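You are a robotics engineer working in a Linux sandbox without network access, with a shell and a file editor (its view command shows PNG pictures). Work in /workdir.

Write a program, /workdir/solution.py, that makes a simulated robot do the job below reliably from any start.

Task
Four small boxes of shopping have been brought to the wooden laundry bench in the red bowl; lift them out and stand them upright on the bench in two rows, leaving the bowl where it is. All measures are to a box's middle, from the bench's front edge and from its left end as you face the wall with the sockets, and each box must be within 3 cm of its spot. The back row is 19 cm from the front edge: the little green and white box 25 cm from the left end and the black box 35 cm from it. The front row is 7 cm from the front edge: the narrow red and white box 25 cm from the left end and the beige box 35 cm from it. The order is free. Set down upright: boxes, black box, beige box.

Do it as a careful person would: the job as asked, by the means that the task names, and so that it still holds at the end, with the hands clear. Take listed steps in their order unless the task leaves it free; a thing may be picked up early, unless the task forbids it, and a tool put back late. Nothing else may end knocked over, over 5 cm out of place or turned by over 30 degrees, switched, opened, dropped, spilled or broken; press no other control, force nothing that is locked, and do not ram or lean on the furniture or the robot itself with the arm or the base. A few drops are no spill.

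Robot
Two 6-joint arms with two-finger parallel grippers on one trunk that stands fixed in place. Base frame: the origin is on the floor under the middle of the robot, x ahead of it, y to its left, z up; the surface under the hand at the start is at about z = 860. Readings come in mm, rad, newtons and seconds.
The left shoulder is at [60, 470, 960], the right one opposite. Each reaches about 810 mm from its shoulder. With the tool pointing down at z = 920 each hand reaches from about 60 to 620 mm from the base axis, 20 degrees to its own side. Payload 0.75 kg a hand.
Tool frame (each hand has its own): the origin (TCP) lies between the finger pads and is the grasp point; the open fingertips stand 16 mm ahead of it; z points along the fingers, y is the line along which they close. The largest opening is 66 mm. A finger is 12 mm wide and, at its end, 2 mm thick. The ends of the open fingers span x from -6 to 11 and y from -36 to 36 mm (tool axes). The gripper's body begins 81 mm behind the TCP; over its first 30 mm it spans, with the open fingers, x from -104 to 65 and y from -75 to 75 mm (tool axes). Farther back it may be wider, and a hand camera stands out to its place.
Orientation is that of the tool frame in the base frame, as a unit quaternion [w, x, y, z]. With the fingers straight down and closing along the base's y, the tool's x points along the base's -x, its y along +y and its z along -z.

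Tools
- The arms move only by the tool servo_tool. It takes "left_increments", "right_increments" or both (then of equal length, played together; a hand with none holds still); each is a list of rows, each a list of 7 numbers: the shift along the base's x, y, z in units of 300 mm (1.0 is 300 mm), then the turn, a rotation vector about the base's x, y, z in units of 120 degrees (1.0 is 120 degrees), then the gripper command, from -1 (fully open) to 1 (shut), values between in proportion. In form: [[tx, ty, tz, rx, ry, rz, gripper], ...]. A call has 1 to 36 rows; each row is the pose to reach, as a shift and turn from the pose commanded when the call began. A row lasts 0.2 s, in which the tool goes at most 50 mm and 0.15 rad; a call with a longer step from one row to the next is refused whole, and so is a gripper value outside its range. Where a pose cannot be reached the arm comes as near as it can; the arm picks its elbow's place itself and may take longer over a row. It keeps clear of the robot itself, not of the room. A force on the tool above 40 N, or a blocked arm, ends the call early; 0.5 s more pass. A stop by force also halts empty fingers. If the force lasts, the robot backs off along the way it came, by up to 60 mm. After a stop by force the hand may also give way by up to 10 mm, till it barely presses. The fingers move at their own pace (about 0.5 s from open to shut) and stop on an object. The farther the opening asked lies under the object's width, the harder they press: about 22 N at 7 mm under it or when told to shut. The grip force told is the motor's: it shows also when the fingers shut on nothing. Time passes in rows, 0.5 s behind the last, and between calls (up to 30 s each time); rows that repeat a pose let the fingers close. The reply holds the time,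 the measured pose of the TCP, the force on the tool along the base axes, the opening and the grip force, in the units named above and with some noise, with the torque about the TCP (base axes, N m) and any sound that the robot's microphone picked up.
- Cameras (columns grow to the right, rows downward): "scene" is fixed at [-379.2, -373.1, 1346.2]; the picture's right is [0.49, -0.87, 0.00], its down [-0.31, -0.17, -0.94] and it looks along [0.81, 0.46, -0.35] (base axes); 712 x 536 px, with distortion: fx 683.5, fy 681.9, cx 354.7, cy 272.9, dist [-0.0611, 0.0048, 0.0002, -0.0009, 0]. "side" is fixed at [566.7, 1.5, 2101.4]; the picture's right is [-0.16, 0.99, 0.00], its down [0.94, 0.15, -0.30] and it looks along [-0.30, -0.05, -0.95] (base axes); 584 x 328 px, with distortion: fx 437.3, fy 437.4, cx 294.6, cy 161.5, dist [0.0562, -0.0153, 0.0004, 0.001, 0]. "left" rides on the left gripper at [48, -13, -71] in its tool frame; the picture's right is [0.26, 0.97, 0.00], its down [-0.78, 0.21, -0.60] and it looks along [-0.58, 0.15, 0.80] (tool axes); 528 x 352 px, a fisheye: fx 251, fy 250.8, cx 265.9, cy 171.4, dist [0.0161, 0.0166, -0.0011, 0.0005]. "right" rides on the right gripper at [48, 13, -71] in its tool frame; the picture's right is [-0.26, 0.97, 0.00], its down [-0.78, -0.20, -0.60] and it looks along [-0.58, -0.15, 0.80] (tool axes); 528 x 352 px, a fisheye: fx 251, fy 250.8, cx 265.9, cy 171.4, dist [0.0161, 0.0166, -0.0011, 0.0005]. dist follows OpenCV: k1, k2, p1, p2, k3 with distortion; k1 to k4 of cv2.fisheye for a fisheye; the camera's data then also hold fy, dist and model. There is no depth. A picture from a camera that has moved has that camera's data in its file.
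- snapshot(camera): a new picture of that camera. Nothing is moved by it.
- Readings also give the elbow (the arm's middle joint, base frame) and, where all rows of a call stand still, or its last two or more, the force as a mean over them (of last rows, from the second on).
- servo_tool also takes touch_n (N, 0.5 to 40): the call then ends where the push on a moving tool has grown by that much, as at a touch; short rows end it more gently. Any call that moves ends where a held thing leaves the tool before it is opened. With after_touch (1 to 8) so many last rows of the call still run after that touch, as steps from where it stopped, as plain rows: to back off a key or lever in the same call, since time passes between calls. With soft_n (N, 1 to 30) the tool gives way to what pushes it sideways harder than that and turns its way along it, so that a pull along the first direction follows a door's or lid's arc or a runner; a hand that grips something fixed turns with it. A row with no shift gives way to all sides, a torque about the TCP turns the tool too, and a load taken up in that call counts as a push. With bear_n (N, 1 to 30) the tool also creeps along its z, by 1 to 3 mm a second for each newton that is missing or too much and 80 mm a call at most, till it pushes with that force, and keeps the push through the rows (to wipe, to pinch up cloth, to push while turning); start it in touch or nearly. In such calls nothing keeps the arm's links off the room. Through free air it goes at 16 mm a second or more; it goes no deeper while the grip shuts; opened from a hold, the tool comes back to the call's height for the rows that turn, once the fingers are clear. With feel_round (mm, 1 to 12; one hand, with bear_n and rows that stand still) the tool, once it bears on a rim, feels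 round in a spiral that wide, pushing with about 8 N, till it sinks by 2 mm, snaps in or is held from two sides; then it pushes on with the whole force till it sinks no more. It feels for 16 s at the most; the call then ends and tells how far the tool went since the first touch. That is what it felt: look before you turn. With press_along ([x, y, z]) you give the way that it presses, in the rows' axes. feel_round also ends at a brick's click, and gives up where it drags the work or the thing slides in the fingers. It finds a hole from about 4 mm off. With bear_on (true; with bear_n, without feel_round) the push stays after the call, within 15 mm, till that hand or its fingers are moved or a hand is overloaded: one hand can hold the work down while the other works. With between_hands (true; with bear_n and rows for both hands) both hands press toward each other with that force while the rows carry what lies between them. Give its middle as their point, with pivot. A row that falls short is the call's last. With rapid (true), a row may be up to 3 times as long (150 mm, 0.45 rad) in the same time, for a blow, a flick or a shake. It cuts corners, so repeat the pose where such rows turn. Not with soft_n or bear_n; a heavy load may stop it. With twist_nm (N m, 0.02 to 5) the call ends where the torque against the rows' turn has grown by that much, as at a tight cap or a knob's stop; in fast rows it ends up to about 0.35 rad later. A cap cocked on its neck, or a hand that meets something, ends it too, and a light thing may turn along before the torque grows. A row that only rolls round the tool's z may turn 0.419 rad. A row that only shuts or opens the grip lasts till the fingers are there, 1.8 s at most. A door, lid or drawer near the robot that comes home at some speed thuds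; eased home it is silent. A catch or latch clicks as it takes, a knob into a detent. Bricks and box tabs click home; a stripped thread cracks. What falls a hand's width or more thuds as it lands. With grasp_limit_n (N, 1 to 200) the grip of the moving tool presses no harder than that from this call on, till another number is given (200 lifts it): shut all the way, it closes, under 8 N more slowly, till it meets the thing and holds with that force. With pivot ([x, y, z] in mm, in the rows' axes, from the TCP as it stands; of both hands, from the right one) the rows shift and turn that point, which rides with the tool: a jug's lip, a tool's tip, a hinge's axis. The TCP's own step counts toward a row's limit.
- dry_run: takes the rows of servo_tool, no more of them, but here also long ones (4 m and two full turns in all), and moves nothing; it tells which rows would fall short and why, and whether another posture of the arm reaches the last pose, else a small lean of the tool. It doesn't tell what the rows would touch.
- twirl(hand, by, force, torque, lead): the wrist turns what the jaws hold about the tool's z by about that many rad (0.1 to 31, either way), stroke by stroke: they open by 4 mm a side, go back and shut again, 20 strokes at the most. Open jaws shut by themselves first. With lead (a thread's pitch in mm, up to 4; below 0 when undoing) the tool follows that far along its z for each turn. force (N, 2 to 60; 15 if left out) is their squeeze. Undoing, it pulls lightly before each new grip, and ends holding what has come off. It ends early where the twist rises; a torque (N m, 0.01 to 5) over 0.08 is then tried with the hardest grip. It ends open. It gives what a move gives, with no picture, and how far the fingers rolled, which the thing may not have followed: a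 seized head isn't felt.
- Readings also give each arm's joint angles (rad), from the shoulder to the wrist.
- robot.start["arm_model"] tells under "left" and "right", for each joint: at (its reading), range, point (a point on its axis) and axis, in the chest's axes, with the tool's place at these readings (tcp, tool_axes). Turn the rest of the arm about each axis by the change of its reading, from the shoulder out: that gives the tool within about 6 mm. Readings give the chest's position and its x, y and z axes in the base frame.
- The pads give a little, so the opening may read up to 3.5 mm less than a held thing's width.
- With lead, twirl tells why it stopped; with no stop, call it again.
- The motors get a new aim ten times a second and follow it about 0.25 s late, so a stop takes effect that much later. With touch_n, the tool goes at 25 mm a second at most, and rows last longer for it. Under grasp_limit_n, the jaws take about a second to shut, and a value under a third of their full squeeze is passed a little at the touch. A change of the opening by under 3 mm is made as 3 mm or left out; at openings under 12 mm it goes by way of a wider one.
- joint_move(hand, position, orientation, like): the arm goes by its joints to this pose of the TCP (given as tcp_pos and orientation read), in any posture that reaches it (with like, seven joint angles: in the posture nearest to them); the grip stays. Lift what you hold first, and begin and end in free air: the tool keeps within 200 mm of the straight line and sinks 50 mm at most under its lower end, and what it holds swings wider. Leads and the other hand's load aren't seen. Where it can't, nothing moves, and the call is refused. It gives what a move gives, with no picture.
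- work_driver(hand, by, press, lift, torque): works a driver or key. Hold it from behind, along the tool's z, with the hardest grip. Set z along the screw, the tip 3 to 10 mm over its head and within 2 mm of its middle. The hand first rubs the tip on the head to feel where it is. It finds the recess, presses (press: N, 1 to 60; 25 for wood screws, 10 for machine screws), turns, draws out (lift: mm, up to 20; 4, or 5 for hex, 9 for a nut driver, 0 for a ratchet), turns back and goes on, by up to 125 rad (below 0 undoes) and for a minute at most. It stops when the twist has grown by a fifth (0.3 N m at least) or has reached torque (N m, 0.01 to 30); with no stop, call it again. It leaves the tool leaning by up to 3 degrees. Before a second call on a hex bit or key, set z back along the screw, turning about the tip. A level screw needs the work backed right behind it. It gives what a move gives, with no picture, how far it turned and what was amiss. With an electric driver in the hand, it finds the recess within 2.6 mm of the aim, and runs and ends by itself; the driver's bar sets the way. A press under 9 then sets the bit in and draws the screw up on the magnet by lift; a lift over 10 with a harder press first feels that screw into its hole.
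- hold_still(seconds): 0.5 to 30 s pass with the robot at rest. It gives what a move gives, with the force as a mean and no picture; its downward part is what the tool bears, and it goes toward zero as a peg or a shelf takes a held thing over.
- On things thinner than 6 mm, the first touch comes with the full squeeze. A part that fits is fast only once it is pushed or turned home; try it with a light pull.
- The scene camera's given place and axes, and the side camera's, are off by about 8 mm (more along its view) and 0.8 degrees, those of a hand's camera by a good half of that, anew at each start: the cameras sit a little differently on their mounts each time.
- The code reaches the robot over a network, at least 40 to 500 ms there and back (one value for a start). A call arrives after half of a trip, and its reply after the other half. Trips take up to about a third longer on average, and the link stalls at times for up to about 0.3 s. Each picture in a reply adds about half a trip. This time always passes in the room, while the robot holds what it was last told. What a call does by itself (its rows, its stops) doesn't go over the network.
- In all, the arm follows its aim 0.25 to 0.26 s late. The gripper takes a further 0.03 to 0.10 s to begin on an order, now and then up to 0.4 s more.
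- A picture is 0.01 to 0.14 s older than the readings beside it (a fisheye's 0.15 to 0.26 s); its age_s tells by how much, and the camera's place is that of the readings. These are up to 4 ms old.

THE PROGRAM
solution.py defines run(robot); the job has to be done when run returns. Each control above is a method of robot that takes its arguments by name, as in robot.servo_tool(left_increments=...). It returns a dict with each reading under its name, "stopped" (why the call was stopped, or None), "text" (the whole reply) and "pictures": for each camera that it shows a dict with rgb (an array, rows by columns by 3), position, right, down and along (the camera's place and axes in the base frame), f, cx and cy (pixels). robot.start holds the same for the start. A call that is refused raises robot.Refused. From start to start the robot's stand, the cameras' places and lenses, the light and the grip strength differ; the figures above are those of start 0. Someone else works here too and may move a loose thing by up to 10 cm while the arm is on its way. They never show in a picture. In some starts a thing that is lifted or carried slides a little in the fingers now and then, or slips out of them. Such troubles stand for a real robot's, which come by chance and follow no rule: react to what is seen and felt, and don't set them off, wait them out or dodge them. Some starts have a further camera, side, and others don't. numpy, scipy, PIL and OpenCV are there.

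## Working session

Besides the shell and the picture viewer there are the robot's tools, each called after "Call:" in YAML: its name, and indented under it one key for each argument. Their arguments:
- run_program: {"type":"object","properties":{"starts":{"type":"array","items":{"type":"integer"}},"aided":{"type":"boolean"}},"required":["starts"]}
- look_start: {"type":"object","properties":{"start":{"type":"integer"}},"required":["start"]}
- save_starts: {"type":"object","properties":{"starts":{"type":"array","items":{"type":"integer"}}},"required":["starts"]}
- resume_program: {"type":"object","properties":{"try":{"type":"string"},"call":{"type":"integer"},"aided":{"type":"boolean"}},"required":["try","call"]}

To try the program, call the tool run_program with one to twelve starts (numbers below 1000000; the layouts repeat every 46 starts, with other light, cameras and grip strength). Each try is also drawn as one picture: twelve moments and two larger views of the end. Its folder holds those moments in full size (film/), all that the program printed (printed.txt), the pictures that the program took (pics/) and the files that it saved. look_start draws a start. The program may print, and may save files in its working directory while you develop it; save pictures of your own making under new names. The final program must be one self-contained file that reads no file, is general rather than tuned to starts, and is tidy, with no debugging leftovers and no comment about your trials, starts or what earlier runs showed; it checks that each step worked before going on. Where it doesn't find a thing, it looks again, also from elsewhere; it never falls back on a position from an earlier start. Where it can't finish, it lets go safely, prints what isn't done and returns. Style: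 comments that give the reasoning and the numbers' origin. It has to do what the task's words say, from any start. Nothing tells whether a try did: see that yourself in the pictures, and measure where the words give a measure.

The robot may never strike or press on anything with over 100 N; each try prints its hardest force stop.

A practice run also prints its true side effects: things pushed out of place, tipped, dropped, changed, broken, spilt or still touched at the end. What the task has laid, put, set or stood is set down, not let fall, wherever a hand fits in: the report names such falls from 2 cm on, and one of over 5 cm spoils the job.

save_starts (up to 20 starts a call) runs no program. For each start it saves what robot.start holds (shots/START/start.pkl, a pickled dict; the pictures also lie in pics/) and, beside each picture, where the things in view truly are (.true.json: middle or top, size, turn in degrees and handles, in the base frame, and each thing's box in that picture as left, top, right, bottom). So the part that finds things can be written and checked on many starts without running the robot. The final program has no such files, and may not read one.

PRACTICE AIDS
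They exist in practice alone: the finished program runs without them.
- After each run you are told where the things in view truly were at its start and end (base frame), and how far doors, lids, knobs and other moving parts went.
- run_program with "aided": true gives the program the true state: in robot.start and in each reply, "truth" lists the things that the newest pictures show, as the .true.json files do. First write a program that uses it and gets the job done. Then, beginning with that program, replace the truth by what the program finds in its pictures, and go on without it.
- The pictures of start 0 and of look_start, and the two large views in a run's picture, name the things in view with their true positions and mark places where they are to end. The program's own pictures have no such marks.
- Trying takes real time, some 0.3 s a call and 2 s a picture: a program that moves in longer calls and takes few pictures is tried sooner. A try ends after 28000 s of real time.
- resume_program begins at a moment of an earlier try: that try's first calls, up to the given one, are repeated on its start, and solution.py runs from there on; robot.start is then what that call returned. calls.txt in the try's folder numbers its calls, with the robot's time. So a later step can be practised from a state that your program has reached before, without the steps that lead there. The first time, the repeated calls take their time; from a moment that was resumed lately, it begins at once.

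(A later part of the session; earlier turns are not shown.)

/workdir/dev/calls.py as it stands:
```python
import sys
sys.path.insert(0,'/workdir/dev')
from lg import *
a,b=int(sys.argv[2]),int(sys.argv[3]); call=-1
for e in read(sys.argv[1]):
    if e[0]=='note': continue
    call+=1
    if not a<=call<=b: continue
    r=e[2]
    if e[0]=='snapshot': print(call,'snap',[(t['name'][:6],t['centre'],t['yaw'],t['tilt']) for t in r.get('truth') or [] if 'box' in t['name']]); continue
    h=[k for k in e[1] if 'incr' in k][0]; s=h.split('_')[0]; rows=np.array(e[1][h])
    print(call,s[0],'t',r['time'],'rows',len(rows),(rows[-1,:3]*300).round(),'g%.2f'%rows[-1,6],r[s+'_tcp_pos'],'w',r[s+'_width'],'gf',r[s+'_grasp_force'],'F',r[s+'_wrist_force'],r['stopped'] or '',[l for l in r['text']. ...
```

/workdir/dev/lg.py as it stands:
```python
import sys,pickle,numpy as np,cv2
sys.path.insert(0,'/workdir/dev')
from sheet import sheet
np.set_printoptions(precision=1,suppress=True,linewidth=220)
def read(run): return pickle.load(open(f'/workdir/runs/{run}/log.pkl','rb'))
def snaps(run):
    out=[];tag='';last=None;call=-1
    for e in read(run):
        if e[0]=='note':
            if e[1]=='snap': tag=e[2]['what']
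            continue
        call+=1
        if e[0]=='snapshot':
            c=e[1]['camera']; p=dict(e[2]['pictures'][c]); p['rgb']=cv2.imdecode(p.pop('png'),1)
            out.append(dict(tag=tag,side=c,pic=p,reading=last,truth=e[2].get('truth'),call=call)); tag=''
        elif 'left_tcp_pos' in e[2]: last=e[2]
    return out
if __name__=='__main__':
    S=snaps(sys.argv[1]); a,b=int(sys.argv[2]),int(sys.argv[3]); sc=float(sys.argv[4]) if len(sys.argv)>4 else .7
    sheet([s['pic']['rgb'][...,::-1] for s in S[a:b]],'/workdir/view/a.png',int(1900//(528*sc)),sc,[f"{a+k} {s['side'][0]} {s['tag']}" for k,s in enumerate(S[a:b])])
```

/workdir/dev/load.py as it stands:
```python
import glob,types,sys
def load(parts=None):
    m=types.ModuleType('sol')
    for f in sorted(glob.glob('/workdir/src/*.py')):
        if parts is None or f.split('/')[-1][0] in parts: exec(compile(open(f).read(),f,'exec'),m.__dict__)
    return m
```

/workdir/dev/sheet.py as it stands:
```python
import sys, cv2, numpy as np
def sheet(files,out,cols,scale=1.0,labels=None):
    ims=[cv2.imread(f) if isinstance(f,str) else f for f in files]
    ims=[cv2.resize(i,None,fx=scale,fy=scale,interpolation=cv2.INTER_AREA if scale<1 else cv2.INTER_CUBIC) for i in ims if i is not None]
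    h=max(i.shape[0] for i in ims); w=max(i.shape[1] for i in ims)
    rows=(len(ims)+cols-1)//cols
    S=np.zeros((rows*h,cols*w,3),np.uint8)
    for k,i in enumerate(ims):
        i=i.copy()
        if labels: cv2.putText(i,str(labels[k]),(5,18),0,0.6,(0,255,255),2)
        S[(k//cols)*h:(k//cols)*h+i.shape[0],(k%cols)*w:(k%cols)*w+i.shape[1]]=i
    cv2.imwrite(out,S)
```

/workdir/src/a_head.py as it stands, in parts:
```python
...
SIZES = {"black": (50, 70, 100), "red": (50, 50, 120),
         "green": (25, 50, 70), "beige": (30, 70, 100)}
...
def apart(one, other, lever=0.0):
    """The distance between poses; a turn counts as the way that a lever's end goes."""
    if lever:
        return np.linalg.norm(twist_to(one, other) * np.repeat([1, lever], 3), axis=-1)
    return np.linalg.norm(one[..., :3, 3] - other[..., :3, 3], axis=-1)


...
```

Call:
run_program:
  starts: [37,38,39,40,41,42,43,44]
  aided: true

```text
start 37: the program ran to its end; ended at 459 s after 198 calls; force stops 0; side effects: none; picture: runs/009_start37/film.png
truly, at the start (base frame, mm): laces box middle [315.0, -60.0, 924.0], turned -90.0 degrees; floss box middle [405.0, -60.0, 899.0], turned -90.0 degrees; black dye box middle [405.0, -150.0, 914.0], turned -90.0 degrees; plasters box middle [315.0, -150.0, 914.0], turned -90.0 degrees; washing up bowl middle [360.0, -150.0, 935.0], turned 0.0 degrees; comb middle [520.0, 70.0, 862.0], turned -90.0 degrees; folded glasses middle [570.0, 290.0, 881.0], turned -90.0 degrees; wristwatch middle [620.0, 120.0, 865.0], turned -90.0 degrees; toothbrush middle [620.0, -142.0, 869.0], turned -180.0 degrees; ultrasonic cleaner start button middle [712.0, 200.0, 915.0], slid to -0.0 (shut 0.0, open 3.0); sponge middle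 [642.0, 371.0, 876.0]
truly, at the end (base frame, mm): laces box middle [274.0, 179.0, 920.0], turned -90.0 degrees; laundry bench top [441.0, -470.0, 860.0], turned -90.0 degrees; floss box middle [391.0, 180.0, 895.0], turned -90.0 degrees; black dye box middle [391.0, 83.0, 910.0], turned -91.0 degrees; plasters box middle [269.0, 73.0, 910.0], turned -90.0 degrees; washing up bowl middle [360.0, -150.0, 935.0], turned 0.0 degrees; comb middle [520.0, 70.0, 862.0], turned -90.0 degrees; rechargeable battery middle [565.0, -340.0, 885.0], turned -90.0 degrees; rechargeable battery middle [580.0, -380.0, 885.0], turned -90.0 degrees; handkerchief middle [554.0, -515.0, 861.0], its own corners [[469.0, -426.0, 862.0], [465.0, -589.0, 862.0], [629.0, -599.0, 861.0], [634.0, -434.0, 862.0]], 100% lying open; folded glasses middle [570.0, 290.0, 881.0], turned -90.0 degrees; electric toothbrush head middle [676.0, -575.0, 1065.0], turned to -0.0 degrees (shut 0.0, open 360.0); wristwatch middle [620.0, 120.0, 865.0], turned -90.0 degrees; electric toothbrush middle [685.0, -575.0, 965.0], turned -90.0 degrees
truly, parts that move: ultrasonic cleaner start button slides from 0 (shut) to 3 (open) mm: -0 at the start, -0 to -0 on the way, -0 at the end; bathroom door handle turns from 0 (shut) to 40 (open) degrees: -0 at the start, -0 to -0 on the way, -0 at the end; bathroom door turns from 0 (shut) to 100 (open) degrees: 92 at the start, 92 to 92 on the way, 92 at the end; ultraviolet steriliser start button slides from 0 (shut) to 3 (open) mm: -0 at the start, -0 to -0 on the way, -0 at the end; battery charger contact lid turns from 0 (shut) to 160 (open) degrees: -0 at the start, -0 to -0 on the way, -0 at the end; ultraviolet steriliser lid turns from 0 (shut) to 100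 (open) degrees: -0 at the start, -0 to -0 on the way, -0 at the end; laundry bench left top drawer slides from 0 (shut) to 390 (open) mm: 0 at the start, 0 to 0 on the way, 0 at the end; ultrasonic cleaner lid turns from 0 (shut) to 100 (open) degrees: -0 at the start, -0 to -0 on the way, -0 at the end
Trying again: a box slipped out of the left hand.
All four boxes stand on their spots.

start 38: the program ran to its end; ended at 367 s after 174 calls; force stops 0; side effects: none; picture: runs/009_start38/film.png
truly, at the start (base frame, mm): laces box middle [315.0, -110.0, 924.0], turned -90.0 degrees; floss box middle [405.0, -110.0, 899.0], turned -90.0 degrees; black dye box middle [405.0, -200.0, 914.0], turned -90.0 degrees; plasters box middle [315.0, -200.0, 914.0], turned -90.0 degrees; washing up bowl middle [360.0, -200.0, 935.0], turned 0.0 degrees; comb middle [520.0, 20.0, 862.0], turned -90.0 degrees; folded glasses middle [570.0, 240.0, 881.0], turned -90.0 degrees; wristwatch middle [620.0, 70.0, 865.0], turned -90.0 degrees; laundry bench left top drawer middle [399.0, 75.0, 659.0], slid to 0.0 (shut 0.0, open 390.0); toothbrush middle [620.0, -192.0, 869.0], turned -180.0 degrees
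truly, at the end (base frame, mm): laces box middle [268.0, 129.0, 920.0], turned -90.0 degrees; laundry bench top [441.0, -520.0, 860.0], turned -90.0 degrees; floss box middle [391.0, 130.0, 895.0], turned -89.0 degrees; black dye box middle [392.0, 31.0, 910.0], turned -89.0 degrees; plasters box middle [273.0, 31.0, 910.0], turned -90.0 degrees; washing up bowl middle [360.0, -200.0, 935.0], turned 0.0 degrees; rechargeable battery middle [565.0, -390.0, 885.0], turned -90.0 degrees; comb middle [520.0, 20.0, 862.0], turned -90.0 degrees; rechargeable battery middle [580.0, -430.0, 885.0], turned -90.0 degrees; rechargeable battery middle [580.0, -350.0, 885.0], turned -90.0 degrees; handkerchief middle [554.0, -565.0, 861.0], its own corners [[469.0, -476.0, 862.0], [465.0, -639.0, 862.0], [629.0, -649.0, 861.0], [634.0, -484.0, 862.0]], 100% lying open; folded glasses middle [570.0, 240.0, 881.0], turned -90.0 degrees; wristwatch middle [620.0, 70.0, 865.0], turned -90.0 degrees; electric toothbrush head middle [676.0, -625.0, 1065.0], turned to -0.0 degrees (shut 0.0, open 360.0)
truly, parts that move: laundry bench left top drawer slides from 0 (shut) to 390 (open) mm: 0 at the start, 0 to 0 on the way, 0 at the end; bathroom door handle turns from 0 (shut) to 40 (open) degrees: -0 at the start, -0 to -0 on the way, -0 at the end; bathroom door turns from 0 (shut) to 100 (open) degrees: 92 at the start, 92 to 92 on the way, 92 at the end; ultraviolet steriliser start button slides from 0 (shut) to 3 (open) mm: -0 at the start, -0 to -0 on the way, -0 at the end; battery charger contact lid turns from 0 (shut) to 160 (open) degrees: -0 at the start, -0 to -0 on the way, -0 at the end; ultraviolet steriliser lid turns from 0 (shut) to 100 (open) degrees: -0 at the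 start, -0 to -0 on the way, -0 at the end; ultrasonic cleaner start button slides from 0 (shut) to 3 (open) mm: -0 at the start, -0 to -0 on the way, -0 at the end; ultrasonic cleaner lid turns from 0 (shut) to 100 (open) degrees: -0 at the start, -0 to -0 on the way, -0 at the end
All four boxes stand on their spots.

start 39: the program ran to its end; ended at 484 s after 201 calls; force stops 0; side effects: none; picture: runs/009_start39/film.png
truly, at the start (base frame, mm): laces box middle [315.0, -60.0, 924.0], turned -90.0 degrees; laundry bench top [441.0, -470.0, 860.0], turned -90.0 degrees; floss box middle [405.0, -60.0, 899.0], turned -90.0 degrees; black dye box middle [405.0, -150.0, 914.0], turned -90.0 degrees; plasters box middle [315.0, -150.0, 914.0], turned -90.0 degrees; washing up bowl middle [360.0, -150.0, 935.0], turned 0.0 degrees; comb middle [520.0, 70.0, 862.0], turned -90.0 degrees; toothbrush middle [620.0, -143.0, 869.0], turned 180.0 degrees; folded glasses middle [570.0, 290.0, 881.0], turned -90.0 degrees; rechargeable battery middle [580.0, -300.0, 885.0], turned -90.0 degrees; rechargeable battery middle [565.0, -340.0, 885.0], turned -90.0 degrees; wristwatch middle [620.0, 120.0, 865.0], turned -90.0 degrees
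truly, at the end (base frame, mm): laces box middle [274.0, 184.0, 920.0], turned 0.0 degrees; laundry bench top [441.0, -470.0, 860.0], turned -90.0 degrees; floss box middle [393.0, 178.0, 895.0], turned 90.0 degrees; black dye box middle [392.0, 78.0, 910.0], turned -90.0 degrees; plasters box middle [271.0, 73.0, 910.0], turned -90.0 degrees; washing up bowl middle [360.0, -150.0, 935.0], turned 0.0 degrees; comb middle [520.0, 70.0, 862.0], turned -90.0 degrees; rechargeable battery middle [565.0, -340.0, 885.0], turned -90.0 degrees; rechargeable battery middle [580.0, -380.0, 885.0], turned -90.0 degrees; handkerchief middle [554.0, -515.0, 861.0], its own corners [[469.0, -426.0, 862.0], [465.0, -589.0, 862.0], [629.0, -599.0, 861.0], [634.0, -434.0, 862.0]], 100% lying open; rechargeable battery middle [580.0, -300.0, 885.0], turned -90.0 degrees; folded glasses middle [570.0, 290.0, 881.0], turned -90.0 degrees; electric toothbrush head middle [675.0, -575.0, 1065.0], turned to -0.0 degrees (shut 0.0, open 360.0); wristwatch middle [620.0, 120.0, 865.0], turned -90.0 degrees; bobbin middle [550.0, -680.0, 866.0], turned -90.0 degrees; electric toothbrush middle [685.0, -575.0, 965.0], turned -90.0 degrees
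truly, parts that move: bathroom door handle turns from 0 (shut) to 40 (open) degrees: -0 at the start, -0 to -0 on the way, -0 at the end; bathroom door turns from 0 (shut) to 100 (open) degrees: 92 at the start, 92 to 92 on the way, 92 at the end; ultraviolet steriliser start button slides from 0 (shut) to 3 (open) mm: -0 at the start, -0 to -0 on the way, -0 at the end; battery charger contact lid turns from 0 (shut) to 160 (open) degrees: -0 at the start, -0 to -0 on the way, -0 at the end; electric toothbrush head turns from 0 (shut) to 360 (open) degrees: -0 at the start, -0 to -0 on the way, -0 at the end; ultrasonic cleaner start button slides from 0 (shut) to 3 (open) mm: -0 at the start, -0 to -0 on the way, -0 at the end; ultraviolet steriliser lid turns from 0 (shut) to 100 (open) degrees: -0 at the start, -0 to -0 on the way, -0 at the end; ultrasonic cleaner lid turns from 0 (shut) to 100 (open) degrees: -0 at the start, -0 to -0 on the way, -0 at the end
All four boxes stand on their spots.

start 40: the program ran to its end; ended at 482 s after 214 calls; force stops 0; side effects: none; picture: runs/009_start40/film.png
truly, at the start (base frame, mm): laces box middle [315.0, -110.0, 924.0], turned -90.0 degrees; laundry bench top [441.0, -520.0, 860.0], turned -90.0 degrees; floss box middle [405.0, -110.0, 899.0], turned -90.0 degrees; black dye box middle [405.0, -200.0, 914.0], turned -90.0 degrees; plasters box middle [315.0, -200.0, 914.0], turned -90.0 degrees; washing up bowl middle [360.0, -200.0, 935.0], turned 0.0 degrees; comb middle [520.0, 20.0, 862.0], turned -90.0 degrees; toothbrush middle [620.0, -193.0, 869.0], turned 180.0 degrees; folded glasses middle [570.0, 240.0, 881.0], turned -90.0 degrees; wristwatch middle [620.0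, 70.0, 865.0], turned -90.0 degrees; rechargeable battery middle [580.0, -430.0, 885.0], turned -90.0 degrees; laundry bench left top drawer middle [399.0, 75.0, 659.0], slid to 0.0 (shut 0.0, open 390.0); ultraviolet steriliser start button middle [707.0, -190.0, 900.0], slid to -0.0 (shut 0.0, open 3.0)
truly, at the end (base frame, mm): laces box middle [269.0, 133.0, 920.0], turned 0.0 degrees; laundry bench top [441.0, -520.0, 860.0], turned -90.0 degrees; floss box middle [390.0, 129.0, 895.0], turned 90.0 degrees; black dye box middle [390.0, 32.0, 910.0], turned -90.0 degrees; plasters box middle [271.0, 30.0, 910.0], turned -90.0 degrees; washing up bowl middle [360.0, -200.0, 935.0], turned 0.0 degrees; rechargeable battery middle [565.0, -390.0, 885.0], turned -90.0 degrees; comb middle [520.0, 20.0, 862.0], turned -90.0 degrees; rechargeable battery middle [580.0, -430.0, 885.0], turned -90.0 degrees; rechargeable battery middle [580.0, -350.0, 885.0], turned -90.0 degrees; handkerchief middle [554.0, -565.0, 861.0], its own corners [[469.0, -476.0, 862.0], [465.0, -639.0, 862.0], [629.0, -649.0, 861.0], [634.0, -484.0, 862.0]], 100% lying open; folded glasses middle [570.0, 240.0, 881.0], turned -90.0 degrees; wristwatch middle [620.0, 70.0, 865.0], turned -90.0 degrees; electric toothbrush head middle [675.0, -625.0, 1065.0], turned to -0.0 degrees (shut 0.0, open 360.0)
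truly, parts that move: laundry bench left top drawer slides from 0 (shut) to 390 (open) mm: 0 at the start, 0 to 0 on the way, 0 at the end; ultraviolet steriliser start button slides from 0 (shut) to 3 (open) mm: -0 at the start, -0 to -0 on the way, -0 at the end; bathroom door handle turns from 0 (shut) to 40 (open) degrees: -0 at the start, -0 to -0 on the way, -0 at the end; door latch bolt slides from 0 (shut) to 9 (open) mm: -0 at the start, -0 to -0 on the way, -0 at the end; bathroom door turns from 0 (shut) to 100 (open) degrees: 92 at the start, 92 to 92 on the way, 92 at the end; battery charger contact lid turns from 0 (shut) to 160 (open) degrees: -0 at the start, -0 to -0 on the way, -0 at the end; electric toothbrush head turns from 0 (shut) to 360 (open) degrees: -0 at the start, -0 to -0 on the way, -0 at the end; ultrasonic cleaner start button slides from 0 (shut) to 3 (open) mm: -0 at the start, -0 to -0 on the way, -0 at the end
Trying again: the fingers did not get round the green box.
All four boxes stand on their spots.

start 41: the program ran to its end; ended at 490 s after 198 calls; force stops 0; side effects: none; picture: runs/009_start41/film.png
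truly, at the start (base frame, mm): laces box middle [315.0, -60.0, 924.0], turned -90.0 degrees; laundry bench top [441.0, -470.0, 860.0], turned -90.0 degrees; floss box middle [405.0, -60.0, 899.0], turned -90.0 degrees; black dye box middle [405.0, -150.0, 914.0], turned -90.0 degrees; plasters box middle [315.0, -150.0, 914.0], turned -90.0 degrees; washing up bowl middle [360.0, -150.0, 935.0], turned 0.0 degrees; mouth guard middle [529.0, -120.0, 865.0], turned -90.0 degrees; comb middle [520.0, 70.0, 862.0], turned -90.0 degrees; folded glasses middle [570.0, 290.0, 881.0], turned -90.0 degrees; toothbrush middle [620.0, -143.0, 869.0], turned 180.0 degrees; wristwatch middle [620.0, 120.0, 865.0], turned -90.0 degrees; rechargeable battery middle [580.0, -300.0, 885.0], turned -90.0 degrees; rechargeable battery middle [565.0, -340.0, 885.0], turned -90.0 degrees; ultrasonic cleaner start button middle [712.0, 200.0, 915.0], slid to -0.0 (shut 0.0, open 3.0)
truly, at the end (base frame, mm): laces box middle [271.0, 181.0, 920.0], turned 179.0 degrees; laundry bench top [441.0, -470.0, 860.0], turned -90.0 degrees; floss box middle [391.0, 180.0, 895.0], turned -90.0 degrees; black dye box middle [391.0, 78.0, 910.0], turned -90.0 degrees; plasters box middle [272.0, 81.0, 910.0], turned -90.0 degrees; washing up bowl middle [360.0, -150.0, 935.0], turned 0.0 degrees; comb middle [520.0, 70.0, 862.0], turned -90.0 degrees; rechargeable battery middle [565.0, -340.0, 885.0], turned -90.0 degrees; rechargeable battery middle [580.0, -380.0, 885.0], turned -90.0 degrees; handkerchief middle [554.0, -515.0, 861.0], its own corners [[469.0, -426.0, 862.0], [465.0, -589.0, 862.0], [629.0, -599.0, 861.0], [634.0, -434.0, 862.0]], 100% lying open; rechargeable battery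 middle [580.0, -300.0, 885.0], turned -90.0 degrees; folded glasses middle [570.0, 290.0, 881.0], turned -90.0 degrees; electric toothbrush head middle [675.0, -575.0, 1065.0], turned to -0.0 degrees (shut 0.0, open 360.0); wristwatch middle [620.0, 120.0, 865.0], turned -90.0 degrees; mouth guard middle [529.0, -120.0, 865.0], turned -90.0 degrees; bobbin middle [550.0, -680.0, 866.0], turned -90.0 degrees
truly, parts that move: ultrasonic cleaner start button slides from 0 (shut) to 3 (open) mm: -0 at the start, -0 to -0 on the way, -0 at the end; electric toothbrush head turns from 0 (shut) to 360 (open) degrees: -0 at the start, -0 to -0 on the way, -0 at the end; bathroom door handle turns from 0 (shut) to 40 (open) degrees: -0 at the start, -0 to -0 on the way, -0 at the end; bathroom door turns from 0 (shut) to 100 (open) degrees: 92 at the start, 92 to 92 on the way, 92 at the end; ultraviolet steriliser start button slides from 0 (shut) to 3 (open) mm: -0 at the start, -0 to -0 on the way, -0 at the end; battery charger contact lid turns from 0 (shut) to 160 (open) degrees: -0 at the start, -0 to -0 on the way, -0 at the end; laundry bench left top drawer slides from 0 (shut) to 390 (open) mm: 0 at the start, 0 to 0 on the way, 0 at the end; ultraviolet steriliser lid turns from 0 (shut) to 100 (open) degrees: -0 at the start, -0 to -0 on the way, -0 at the end
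All four boxes stand on their spots.

start 42: the program ran to its end; ended at 443 s after 152 calls; force stops 0; side effects: laces box tipped; picture: runs/009_start42/film.png
truly, at the start (base frame, mm): laces box middle [315.0, -110.0, 924.0], turned -90.0 degrees; laundry bench top [441.0, -520.0, 860.0], turned -90.0 degrees; floss box middle [405.0, -110.0, 899.0], turned -90.0 degrees; black dye box middle [405.0, -200.0, 914.0], turned -90.0 degrees; plasters box middle [315.0, -200.0, 914.0], turned -90.0 degrees; washing up bowl middle [360.0, -200.0, 935.0], turned 0.0 degrees; comb middle [520.0, 20.0, 862.0], turned -90.0 degrees; folded glasses middle [570.0, 240.0, 881.0], turned -90.0 degrees; wristwatch middle [620.0, 70.0, 865.0], turned -90.0 degrees; laundry bench left top drawer middle [399.0, 75.0, 659.0], slid to 0.0 (shut 0.0, open 390.0); toothbrush middle [620.0, -192.0, 869.0], turned -180.0 degrees
truly, at the end (base frame, mm): laces box middle [460.0, 184.0, 885.0], turned -78.0 degrees; laundry bench top [441.0, -520.0, 860.0], turned -90.0 degrees; floss box middle [389.0, 129.0, 895.0], turned -90.0 degrees; black dye box middle [389.0, 27.0, 910.0], turned -91.0 degrees; plasters box middle [315.0, -200.0, 914.0], turned -90.0 degrees; comb middle [520.0, 20.0, 862.0], turned -90.0 degrees; folded glasses middle [570.0, 240.0, 881.0], turned -90.0 degrees; wristwatch middle [620.0, 70.0, 865.0], turned -90.0 degrees; washing up bowl middle [360.0, -200.0, 935.0], turned 0.0 degrees; laundry bench left top drawer middle [399.0, 75.0, 659.0], slid to 0.0 (shut 0.0, open 390.0); sponge middle [642.0, 321.0, 876.0]; ultrasonic cleaner start button middle [712.0, 150.0, 915.0], slid to -0.0 (shut 0.0, open 3.0); rechargeable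 battery middle [565.0, -390.0, 885.0], turned -90.0 degrees; mouth guard middle [530.0, -170.0, 865.0], turned -90.0 degrees; rechargeable battery middle [580.0, -430.0, 885.0], turned -90.0 degrees; rechargeable battery middle [580.0, -350.0, 885.0], turned -90.0 degrees
truly, parts that move: laundry bench left top drawer slides from 0 (shut) to 390 (open) mm: 0 at the start, 0 to 0 on the way, 0 at the end; bathroom door handle turns from 0 (shut) to 40 (open) degrees: -0 at the start, -0 to -0 on the way, -0 at the end; door latch bolt slides from 0 (shut) to 9 (open) mm: -0 at the start, -0 to -0 on the way, -0 at the end; bathroom door turns from 0 (shut) to 100 (open) degrees: 92 at the start, 92 to 92 on the way, 92 at the end; ultraviolet steriliser start button slides from 0 (shut) to 3 (open) mm: -0 at the start, -0 to -0 on the way, -0 at the end; battery charger contact lid turns from 0 (shut) to 160 (open) degrees: -0 at the start, -0 to -0 on the way, -0 at the end; ultraviolet steriliser lid turns from 0 (shut) to 100 (open) degrees: -0 at the start, -0 to -0 on the way, -0 at the end; ultrasonic cleaner start button slides from 0 (shut) to 3 (open) mm: -0 at the start, -0 to -0 on the way, -0 at the end
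Trying again: a box slipped out of the right hand.
Not done (what is left was not found, or has no safe grip); boxes not on their spots: red, beige.

start 43: the program ran to its end; ended at 469 s after 197 calls; force stops 0; side effects: none; picture: runs/009_start43/film.png
truly, at the start (base frame, mm): laces box middle [315.0, -60.0, 924.0], turned -90.0 degrees; floss box middle [405.0, -60.0, 899.0], turned -90.0 degrees; black dye box middle [405.0, -150.0, 914.0], turned -90.0 degrees; plasters box middle [315.0, -150.0, 914.0], turned -90.0 degrees; washing up bowl middle [360.0, -150.0, 935.0], turned 0.0 degrees; comb middle [520.0, 70.0, 862.0], turned -90.0 degrees; mouth guard middle [529.0, -120.0, 865.0], turned -90.0 degrees; folded glasses middle [570.0, 290.0, 881.0], turned -90.0 degrees; wristwatch middle [620.0, 120.0, 865.0], turned -90.0 degrees; toothbrush middle [620.0, -143.0, 869.0], turned 180.0 degrees; rechargeable battery middle [580.0, -300.0, 885.0], turned -90.0 degrees; ultrasonic cleaner start button middle [712.0, 200.0, 915.0], slid to -0.0 (shut 0.0, open 3.0); sponge middle [643.0, 371.0, 876.0]
truly, at the end (base frame, mm): laces box middle [273.0, 177.0, 920.0], turned -90.0 degrees; laundry bench top [441.0, -470.0, 860.0], turned -90.0 degrees; floss box middle [392.0, 176.0, 895.0], turned -90.0 degrees; black dye box middle [390.0, 76.0, 910.0], turned -90.0 degrees; plasters box middle [273.0, 73.0, 910.0], turned -90.0 degrees; washing up bowl middle [360.0, -150.0, 935.0], turned 0.0 degrees; comb middle [520.0, 70.0, 862.0], turned -90.0 degrees; rechargeable battery middle [565.0, -340.0, 885.0], turned -90.0 degrees; rechargeable battery middle [580.0, -380.0, 885.0], turned -90.0 degrees; handkerchief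 middle [554.0, -515.0, 861.0], its own corners [[469.0, -426.0, 862.0], [465.0, -589.0, 862.0], [629.0, -599.0, 861.0], [634.0, -434.0, 862.0]], 100% lying open; folded glasses middle [570.0, 290.0, 881.0], turned -90.0 degrees; rechargeable battery middle [580.0, -300.0, 885.0], turned -90.0 degrees; electric toothbrush head middle [675.0, -575.0, 1065.0], turned to -0.0 degrees (shut 0.0, open 360.0); wristwatch middle [620.0, 120.0, 865.0], turned -90.0 degrees; mouth guard middle [529.0, -120.0, 865.0], turned -90.0 degrees; electric toothbrush middle [685.0, -575.0, 965.0], turned -90.0 degrees
truly, parts that move: ultrasonic cleaner start button slides from 0 (shut) to 3 (open) mm: -0 at the start, -0 to -0 on the way, -0 at the end; bathroom door handle turns from 0 (shut) to 40 (open) degrees: -0 at the start, -0 to -0 on the way, -0 at the end; door latch bolt slides from 0 (shut) to 9 (open) mm: -0 at the start, -0 to -0 on the way, -0 at the end; bathroom door turns from 0 (shut) to 100 (open) degrees: 92 at the start, 92 to 92 on the way, 92 at the end; ultraviolet steriliser start button slides from 0 (shut) to 3 (open) mm: -0 at the start, -0 to -0 on the way, -0 at the end; battery charger contact lid turns from 0 (shut) to 160 (open) degrees: -0 at the start, -0 to -0 on the way, -0 at the end; ultraviolet steriliser lid turns from 0 (shut) to 100 (open) degrees: -0 at the start, -0 to -0 on the way, -0 at the end; laundry bench left top drawer slides from 0 (shut) to 390 (open) mm: 0 at the start, 0 to 0 on the way, 0 at the end
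All four boxes stand on their spots.

start 44: the program ran to its end; ended at 476 s after 205 calls; force stops 0; side effects: none; picture: runs/009_start44/film.png
truly, at the start (base frame, mm): laces box middle [315.0, -110.0, 924.0], turned -90.0 degrees; laundry bench top [441.0, -520.0, 860.0], turned -90.0 degrees; floss box middle [405.0, -110.0, 899.0], turned -90.0 degrees; black dye box middle [405.0, -200.0, 914.0], turned -90.0 degrees; plasters box middle [315.0, -200.0, 914.0], turned -90.0 degrees; washing up bowl middle [360.0, -200.0, 935.0], turned 0.0 degrees; comb middle [520.0, 20.0, 862.0], turned -90.0 degrees; toothbrush middle [620.0, -193.0, 869.0], turned 180.0 degrees; rechargeable battery middle [580.0, -350.0, 885.0], turned -90.0 degrees; folded glasses middle [570.0, 240.0, 881.0], turned -90.0 degrees; rechargeable battery middle [565.0, -390.0, 885.0], turned -90.0 degrees; wristwatch middle [620.0, 70.0, 865.0], turned -90.0 degrees; rechargeable battery middle [580.0, -430.0, 885.0], turned -90.0 degrees; laundry bench left top drawer middle [399.0, 75.0, 659.0], slid to 0.0 (shut 0.0, open 390.0)
truly, at the end (base frame, mm): laces box middle [272.0, 128.0, 920.0], turned -90.0 degrees; laundry bench top [441.0, -520.0, 860.0], turned -90.0 degrees; floss box middle [393.0, 129.0, 895.0], turned -90.0 degrees; black dye box middle [392.0, 29.0, 910.0], turned -90.0 degrees; plasters box middle [271.0, 28.0, 910.0], turned -89.0 degrees; washing up bowl middle [360.0, -200.0, 935.0], turned 0.0 degrees; rechargeable battery middle [565.0, -390.0, 885.0], turned -90.0 degrees; rechargeable battery middle [580.0, -430.0, 885.0], turned -90.0 degrees; comb middle [520.0, 20.0, 862.0], turned -90.0 degrees; rechargeable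 battery middle [580.0, -350.0, 885.0], turned -90.0 degrees; handkerchief middle [554.0, -565.0, 861.0], its own corners [[469.0, -476.0, 862.0], [465.0, -639.0, 862.0], [629.0, -649.0, 861.0], [634.0, -484.0, 862.0]], 100% lying open; folded glasses middle [570.0, 240.0, 881.0], turned -90.0 degrees; wristwatch middle [620.0, 70.0, 865.0], turned -90.0 degrees; electric toothbrush head middle [675.0, -625.0, 1065.0], turned to -0.0 degrees (shut 0.0, open 360.0); toothbrush middle [620.0, -193.0, 869.0], turned 180.0 degrees
truly, parts that move: laundry bench left top drawer slides from 0 (shut) to 390 (open) mm: 0 at the start, 0 to 0 on the way, 0 at the end; bathroom door handle turns from 0 (shut) to 40 (open) degrees: -0 at the start, -0 to -0 on the way, -0 at the end; bathroom door turns from 0 (shut) to 100 (open) degrees: 92 at the start, 92 to 92 on the way, 92 at the end; ultraviolet steriliser start button slides from 0 (shut) to 3 (open) mm: -0 at the start, -0 to -0 on the way, -0 at the end; battery charger contact lid turns from 0 (shut) to 160 (open) degrees: -0 at the start, -0 to -0 on the way, -0 at the end; electric toothbrush head turns from 0 (shut) to 360 (open) degrees: -0 at the start, -0 to -0 on the way, -0 at the end; ultrasonic cleaner start button slides from 0 (shut) to 3 (open) mm: -0 at the start, -0 to -0 on the way, -0 at the end; ultraviolet steriliser lid turns from 0 (shut) to 100 (open) degrees: -0 at the start, -0 to -0 on the way, -0 at the end
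Trying again: the red box is not where it was.
All four boxes stand on their spots.
```

```bash
cd /workdir; for s in 37 40 42 44; do echo == $s; python3 dev/show.py 009_start$s txHL | cut -c1-170 | awk '/find_boxes/{n++; if(n>3) next} {print}'; done; for s in 38 39 41 43; do echo == $s; python3 dev/show.py 009_start$s xHL | cut -c1-170; done
```

```text
== 37
[18] t=43 black right room 20 [ 405. -148.  952.] y90 l25 -> [250. 123. 948.] y74 l25
[42] t=98 black left room 22 [249. 126. 930.] y-105 l15 -> [395.  79. 930.] y-90 l15
  #20 hand w48.8 change [14.2  0.4 44.4 -0.2  0.4  0.1] tilt 1 err [2. 1. 0.] truetilt 1
   !! call 63 stopped in row 4 (left hand): the held thing left the tool; the commanded pose is now the  
   ** [63] ('a box slipped out of the left hand',)
  #22 l look_at<find_boxes: bench[205. 431.] black[4. 1.] red[3. 1.] beige[2. 2.]  
[67] t=154 red right room 21 [318. -59. 954.] y90 l25 -> [248. 111. 950.] y60 l25
  #27 hand w49.0 change [ 5.4 -0.2  9.8  0.2 -0.7 -0.2] tilt 2 err [1. 2. 0.] truetilt 1
[91] t=231 red left room 22 [248. 111. 950.] y-121 l15 -> [274. 180. 950.] y-90 l15
  #34 hand w49.0 change [ 3.2  0.2  8.1 -0.4 -0.6  0.3] tilt 2 err [ 1.  3. -0.] truetilt 1
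[116] t=278 green right room 13 [407. -60. 922.] y90 l15 -> [249.  96. 918.] y75 l15
[141] t=332 green left room 21 [247.  97. 918.] y74 l-5 -> [394. 180. 918.] y90 l-5
[166] t=387 beige right room 14 [ 317. -150.  952.] y-91 l-15 -> [275.  80. 948.] y-90 l-15
end t=459 calls 198 pictures 60
== 40
[18] t=40 black right room 22 [ 408. -198.  952.] y90 l15 -> [251.  64. 948.] y90 l15
[42] t=100 black left room 22 [251.  61. 930.] y-90 l15 -> [394.  34. 930.] y-90 l15
  #19 hand w48.9 change [ 7.3 -0.3 27.9 -0.2 -2.8 -0.3] tilt 2 err [ 5.  3. -1.] truetilt 2
[67] t=151 red right room 22 [ 321. -109.  954.] y90 l20 -> [252.  80. 950.] y105 l20
[92] t=229 red left room 22 [250.  81. 950.] y-165 l15 -> [276. 135. 950.] y-90 l15
  #36 l look_at<find_boxes: bench[209. 385.] black[6. 3.] red[7. 5.]  
[119] t=283 green right room 17 [ 410. -108.  922.] y90 l10 -> [252.  65. 918.] y90 l10
[144] t=335 green left room 22 [250.  64. 909.] y89 l5 -> [397. 134. 909.] y-90 l5
   ** [157] ('the fingers did not get round the green box',)
[159] t=369 green left room 22 [251.  64. 909.] y89 l5 -> [398. 133. 909.] y-90 l5
  #52 hand w23.9 change [ 3.   0.1 21.4 -0.   2.8  0.1] tilt 2 err [4. 4. 0.] truetilt 2
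[183] t=417 beige right room 20 [ 320. -197.  952.] y-90 l-5 -> [278.  33. 948.] y-90 l-5
end t=482 calls 214 pictures 64
== 42
[18] t=43 black right room 15 [ 408. -197.  952.] y-90 l-15 -> [391.  27. 948.] y-90 l-15
[41] t=91 red right room 22 [ 317. -111.  963.] y91 l30 -> [273. 127. 959.] y90 l30
   !! call 58 stopped in row 10 (right hand): the held thing left the tool; the commanded pose is now th 
   !! call 58 ['heard: thud']
   ** [58] ('a box slipped out of the right hand',)
  #20 l look_at<find_boxes: bench[202. 378.] black[ 2. -0.]  ['red']
  #21 l look_at<find_boxes: bench[203. 379.] black[ 2. -1.] beige[ 2. -1.]  ['red']
  #22 l look_at<find_boxes: bench[203. 379.] black[ 2. -1.]  ['red']
[99] t=299 green right room 22 [ 406. -111.  922.] y89 l20 -> [248.  74. 918.] y75 l20
[129] t=385 green left room 22 [248.  75. 909.] y-105 l15 -> [393. 130. 909.] y-90 l15
   ** [152] ('what is left was not found, or has no safe grip',)
end t=442 calls 152 pictures 50
== 44
[18] t=46 black right room 22 [ 406. -196.  952.] y90 l15 -> [253.  73. 948.] y90 l15
[42] t=104 black left room 22 [254.  69. 930.] y-90 l15 -> [388.  29. 930.] y-91 l15
[67] t=152 red right room 22 [ 315. -112.  954.] y90 l20 -> [246.  74. 950.] y120 l20
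[92] t=232 red left room 22 [243.  72. 950.] y-150 l15 -> [271. 129. 950.] y-90 l15
   ** [98] ('the red box is not where it was',)
  #31 l look_at<find_boxes: bench[203. 379.] black[-1. -2.] red[-1. -1.]  
[101] t=263 red left room 22 [244.  71. 950.] y-60 l15 -> [271. 128. 950.] y-90 l15
[124] t=299 green right room 17 [ 404. -113.  922.] y90 l10 -> [246.  43. 918.] y75 l10
[149] t=350 green left room 21 [244.  43. 918.] y75 l-5 -> [391. 127. 918.] y90 l-5
[174] t=405 beige right room 21 [ 313. -202.  952.] y-91 l-5 -> [271.  28. 948.] y-90 l-5
end t=476 calls 205 pictures 62
== 38
  #27 hand w48.8 change [ 0.  -0.3  0.2  0.3  0.  -0.2] tilt 2 err [10. -1.  1.] truetilt 2
end t=366 calls 174 pictures 52
== 39
  #12 hand w48.8 change [-0.1 -0.2  0.3  0.1 -0.4 -0. ] tilt 1 err [ 1. 10. -1.] truetilt 1
  #36 l look_at<find_boxes: bench[199. 431.] black[-3.  1.] red[-3.  2.]  
end t=483 calls 201 pictures 60
== 41
  #36 l look_at<find_boxes: bench[201. 428.] black[-1. -2.] red[-2. -1.]  
  #55 hand w29.3 change [-2.5 -0.4 -1.9 -0.1 -0.1 -0.2] tilt 11 err [-1. -6.  1.] truetilt 12
end t=489 calls 198 pictures 60
== 43
  #33 hand w49.1 change [ 7.4  0.3 28.  -0.  -0.6  0.1] tilt 3 err [-4.  5.  0.] truetilt 3
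end t=469 calls 197 pictures 59
```

```bash
cd /workdir; python3 dev/calls.py 009_start42 53 62 | cut -c1-200;  python3 dev/calls.py 009_start37 53 66 | cut -c1-170; python3 dev/show.py 009_start37 h | sed -n 3,5p; python3 dev/show.py 009_start44 l | sed -n '/#28/,/#31/p'; python3 dev/show.py 009_start40 ls | sed -n '/#35/,+1p;/#46/,/#48/p' | cut -c1-170; python3 dev/show.py 009_start42 p 17-22 1.0
```

```text
53 snap [('laces ', [315.0, -110.0, 924.0], -90.0, 0), ('floss ', [405.0, -110.0, 899.0], -90.0, 0), ('black ', [389.0, 27.0, 910.0], -91.0, 0), ('plaste', [315.0, -200.0, 914.0], -90.0, 0)]
54 r t 117.0 rows 7 [0. 0. 0.] g1.00 [317.2, -111.1, 963.7] w 49.2 gf 10.3 F [-0.4, -0.6, 4.3]  ["right joints allow a turn about the tool's z of: [4.014, -1.92]"]
55 r t 121.5 rows 19 [ -1.  -1. 198.] g1.00 [317.0, -111.6, 1155.6] w 49.2 gf 9.9 F [-10.5, -10.4, -12.5]  ["right joints allow a turn about the tool's z of: [3.84, -2.269]"]
56 snap [('laces ', [315.0, -111.0, 1113.0], -89.0, 2), ('floss ', [405.0, -110.0, 899.0], -90.0, 0), ('black ', [389.0, 27.0, 910.0], -91.0, 0), ('plaste', [315.0, -200.0, 914.0], -90.0, 0)]
57 r t 126.4 rows 19 [-39. 212.   2.] g1.00 [279.1, 99.6, 1153.5] w 49.2 gf 9.7 F [-9.7, -23.3, -14.2]  ["right joints allow a turn about the tool's z of: [3.491, -2.618]"]
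58 r t 129.3 rows 18 [  -5.   23. -161.] g1.00 [273.9, 125.1, 1071.0] w 34.3 gf 0.1 F [9.2, 20.8, 8.0] stopped in row 10 (right hand): the held thing left the tool; the commanded pose is now the measu
59 r t 131.6 rows 7 [0. 0. 0.] g-1.00 [273.9, 124.4, 1073.4] w 66.0 gf 0.2 F [-3.6, -9.6, -7.6]  ["right joints allow a turn about the tool's z of: [3.491, -2.618]"]
60 r t 136.5 rows 21 [  19. -289.   21.] g-1.00 [293.7, -161.2, 1103.5] w 66.0 gf 0.0 F [8.4, 11.6, 5.4]  ["right joints allow a turn about the tool's z of: [2.793, -3.142]"]
61 r t 141.4 rows 21 [  17. -260.   16.] g-1.00 [311.2, -425.6, 1121.3] w 66.0 gf 0.0 F [0.2, 1.4, -7.6]  ["right joints allow a turn about the tool's z of: [2.793, -3.142]"]
62 l t 147.3 rows 26 [ -27. -300.    8.] g-1.00 [284.7, 125.1, 1112.3] w 66.0 gf 0.1 F [-12.3, 18.3, -14.1]  ["left joints allow a turn about the tool's z of: [3.665, -2.269]"]
53 l t 123.5 rows 4 [ -1.  -4. -17.] g-1.00 [253.3, 129.7, 943.6] w 66.0 gf 0.0 F [2.4, -1.3, 7.0]  ["left joints allow a turn about the tool's z of: [1.92, -4.014]"]
54 l t 124.9 rows 4 [ -2.  -5. -17.] g-1.00 [251.4, 124.0, 926.4] w 66.0 gf 0.0 F [2.3, -2.2, 6.9]  ["left joints allow a turn about the tool's z of: [1.92, -4.014]"]
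55 snap [('laces ', [315.0, -60.0, 924.0], -90.0, 0), ('floss ', [405.0, -60.0, 899.0], -90.0, 0), ('black ', [249.0, 123.0, 910.0], -105.0, 0), ('plaste', [315.0, -150.0
56 l t 128.4 rows 7 [0. 0. 0.] g1.00 [250.2, 124.0, 924.0] w 48.8 gf 10.0 F [0.3, 0.9, 4.4]  ["left joints allow a turn about the tool's z of: [1.92, -4.014]"]
57 l t 130.2 rows 6 [-0.  1. 53.] g1.00 [247.7, 127.7, 961.4] w 48.8 gf 10.0 F [-1.7, 0.3, -10.0]  ["left joints allow a turn about the tool's z of: [1.92, -4.014]"]
58 snap [('laces ', [315.0, -60.0, 924.0], -90.0, 0), ('floss ', [405.0, -60.0, 899.0], -90.0, 0), ('black ', [246.0, 127.0, 947.0], -106.0, 3), ('plaste', [315.0, -150.0
59 l t 134.4 rows 17 [143. -43. -14.] g1.00 [387.7, 79.4, 969.2] w 48.8 gf 9.9 F [-4.3, 1.5, 10.4]  ["left joints allow a turn about the tool's z of: [2.094, -3.84]"]
60 snap [('laces ', [315.0, -60.0, 924.0], -90.0, 0), ('floss ', [405.0, -60.0, 899.0], -90.0, 0), ('black ', [385.0, 78.0, 910.0], -91.0, 1), ('plaste', [315.0, -150.0, 
61 l t 142.7 rows 8 [-0. -1. 45.] g1.00 [391.8, 79.9, 1002.2] w 48.8 gf 9.7 F [7.1, -6.6, 5.5]  ["left joints allow a turn about the tool's z of: [2.094, -3.84]"]
62 snap [('laces ', [315.0, -60.0, 924.0], -90.0, 0), ('floss ', [405.0, -60.0, 899.0], -90.0, 0), ('black ', [388.0, 79.0, 943.0], -91.0, 2), ('plaste', [315.0, -150.0, 
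63 l t 145.2 rows 4 [  1.   0. -11.] g1.00 [394.7, 81.3, 987.5] w 30.8 gf 0.1 F [2.9, -2.3, 1.9] stopped in row 4 (left hand): the held thing left the tool; the commanded
64 l t 147.8 rows 7 [0. 0. 0.] g-1.00 [394.6, 81.2, 987.4] w 66.0 gf 0.1 F [2.9, -1.3, 1.1]  ["left joints allow a turn about the tool's z of: [2.094, -3.84]"]
65 l t 150.2 rows 9 [ 0. 20. 72.] g-1.00 [396.4, 98.4, 1046.2] w 66.0 gf 0.1 F [-2.0, 1.4, -9.7]  ["left joints allow a turn about the tool's z of: [2.094, -3.84]"]
66 l t 154.0 rows 16 [-41.  -4.  32.] g-1.00 [354.8, 97.3, 1097.0] w 66.0 gf 0.0 F [-16.3, 21.6, -15.4]  ["left joints allow a turn about the tool's z of: [3.491, -2.443]
  #19 hand w48.8 change [-1.3  0.3 -3.2  0.1  1.7  0.1] tilt 4 err [1. 2. 1.] truetilt 3
  #20 hand w48.8 change [14.2  0.4 44.4 -0.2  0.4  0.1] tilt 1 err [2. 1. 0.] truetilt 1
  #21 hand w48.8 change [-0.8  0.6  1.  -0.1 -0.8  0.4] tilt 2 err [ 3.  0. -0.] truetilt 2
  #28 r set_down<move: bench[202. 379.] red[-2.  0.]  
  #29 l check_way<reach_for: black[-1. -2.] red[-2. -1.]  
  #30 l check_way<reach_for: black[-1. -2.] ?red:42,q0.65,l0.2,d1 
  #31 l look_at<find_boxes: bench[203. 379.] black[-1. -2.] red[-1. -1.]  
  #35 l set_down<move: bowl[ 365. -196.] bench[209. 385.] black[6. 3.]  
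  #36 l look_at<find_boxes: bench[209. 385.] black[6. 3.] red[7. 5.]  
  #46 l check_way<reach_for: bench[209. 384.] red[6. 5.] green[6. 5.]  
      step reach_for miss [-1.1 -0.   1.5 -0.2 -0.1  0.1] dz -1.4 lead [ 1. -1. 11. -3. -0.  0.]
      step reach_for miss [-0.7  0.3 -5.   0.2  0.7  0.1] dz 5.0 lead [ 1. -2.  6. -3. -0.  0.]
      step reach_for miss [  0.    0.1 -12.3   0.8   1.4  -0.2] dz 12.3 lead [ 1. -1. -6. -1.  1.  0.]
  #47 l reach_for<move: bench[209. 384.] green[6. 5.]  
  #48 l check_way<reach_for: bench[209. 384.] black[6. 3.] red[7. 4.] green[6. 5.]  
```

View /workdir/view/a.png

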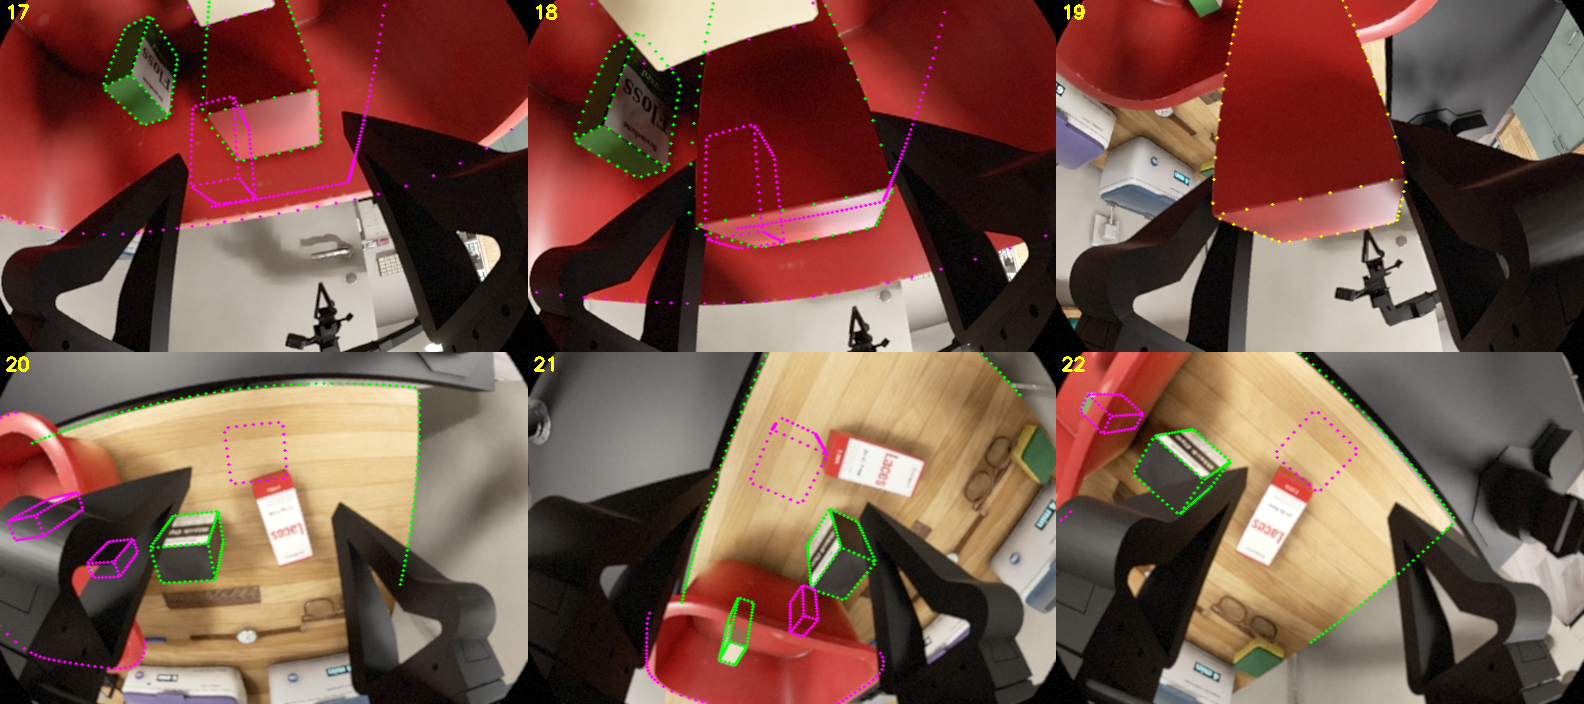

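```bash
cd /workdir; cat > dev/slides.py <<'E'
import sys
sys.path.insert(0,'/workdir/dev')
from load import *
from lg import *
S=load('a')
NAMES={'black':'black dye box','red':'laces box','green':'floss box','beige':'plasters box'}
for run in sys.argv[1:]:
    L=read(run); n=0
    for i,e in enumerate(L):
        if e[:2]==('note','transfer'): tr=e[2]; n+=1
        if e[0]=='servo_tool':
            last=e[2]
            if 'left the tool' in (last['stopped'] or ''): print(run,n,tr['box'],tr['side'],'OUT; tool z',last[tr['side']+'_tcp_pos'],'take z',tr['take'][2,3].round())
        if e[:2]==('note','hand') and S.apart(e[2]['after'],e[2]['before'])>6:
            t={x['name']:x for x in L[i-1][2].get('truth') or []}.get(NAMES[tr['box']])
            print(run,n,tr['box'],tr['side'],'slide %.0f'%S.apart(e[2]['after'],e[2]['before']),'bottom over bench',t and t['centre'][2]-860-S.SIZES[tr['box']][2]/2,'take z',tr['take'][2,3].round())
E
python3 dev/slides.py 006_start30 008_start3{1,2,3,4,5,6} 009_start{37,38,39,40,41,42,43,44}; python3 dev/show.py 009_start42 l | tail -14 | cut -c1-200
```

```text
006_start30 1 black right OUT; tool z [401.5, -253.3, 1012.5] take z 952.0
006_start30 2 black right OUT; tool z [402.4, -253.4, 1029.7] take z 952.0
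006_start30 4 black right slide 7 bottom over bench 173.0 take z 952.0
008_start31 1 black right OUT; tool z [405.7, -148.8, 1057.9] take z 952.0
008_start31 7 green left slide 11 bottom over bench 7.0 take z 900.0
008_start31 10 beige left slide 9 bottom over bench 23.0 take z 930.0
008_start33 1 black right slide 6 bottom over bench 196.0 take z 952.0
008_start34 3 red right OUT; tool z [319.5, -62.6, 1043.4] take z 972.0
009_start37 2 black left slide 47 bottom over bench 0.0 take z 930.0
009_start37 2 black left OUT; tool z [394.7, 81.3, 987.5] take z 930.0
009_start37 3 red right slide 11 bottom over bench 183.0 take z 954.0
009_start37 4 red left slide 9 bottom over bench 28.0 take z 950.0
009_start40 2 black left slide 29 bottom over bench 3.0 take z 930.0
009_start40 7 green left slide 22 bottom over bench 151.0 take z 909.0
009_start40 7 green left slide 6 bottom over bench 22.0 take z 909.0
009_start42 2 red right OUT; tool z [273.9, 125.1, 1071.0] take z 963.0
009_start43 2 black left slide 6 bottom over bench 32.0 take z 930.0
009_start43 4 red left slide 29 bottom over bench 4.0 take z 950.0
  #32 l look_at<find_boxes: bench[203. 380.] black[ 2. -1.] green[ 2. -1.]  
  #33 l look_at<find_boxes: bench[203. 379.] black[ 2. -1.]  
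  #34 r check_way<reach_for: bowl[ 361. -200.] bench[203. 379.] green[ 1. -1.]  
  #35 r check_way<reach_for: green[ 1. -1.]  
  #36 r check_way<reach_for: green[ 1. -1.]  
  #37 r reach_for<move: green[ 1. -1.]  
  #40 r set_down<move: bench[203. 380.] black[ 2. -1.] green[ 2. -1.]  
  #41 r look_at<find_boxes: bowl[ 360. -200.] green[ 1. -1.] beige[ 1. -1.]  
  #42 l look_at<find_boxes: bench[203. 380.] black[ 2. -1.] red[ -51. -381.] green[ 1. -1.] beige[ 1. -1.]  
  #43 l check_way<reach_for: bowl[ 360. -200.] bench[203. 380.] black[ 2. -1.] green[ 1. -1.]  
  #44 l check_way<reach_for: bench[203. 380.] black[ 1. -1.] green[ 1. -1.]  
  #45 l check_way<reach_for: bench[203. 380.] black[ 1. -1.] green[ 1. -1.]  
  #46 l reach_for<move: black[ 1. -1.] green[ 0. -1.]  
  #49 l set_down<move: bowl[ 360. -200.] black[ 1. -1.] green[ 1. -1.]  
```

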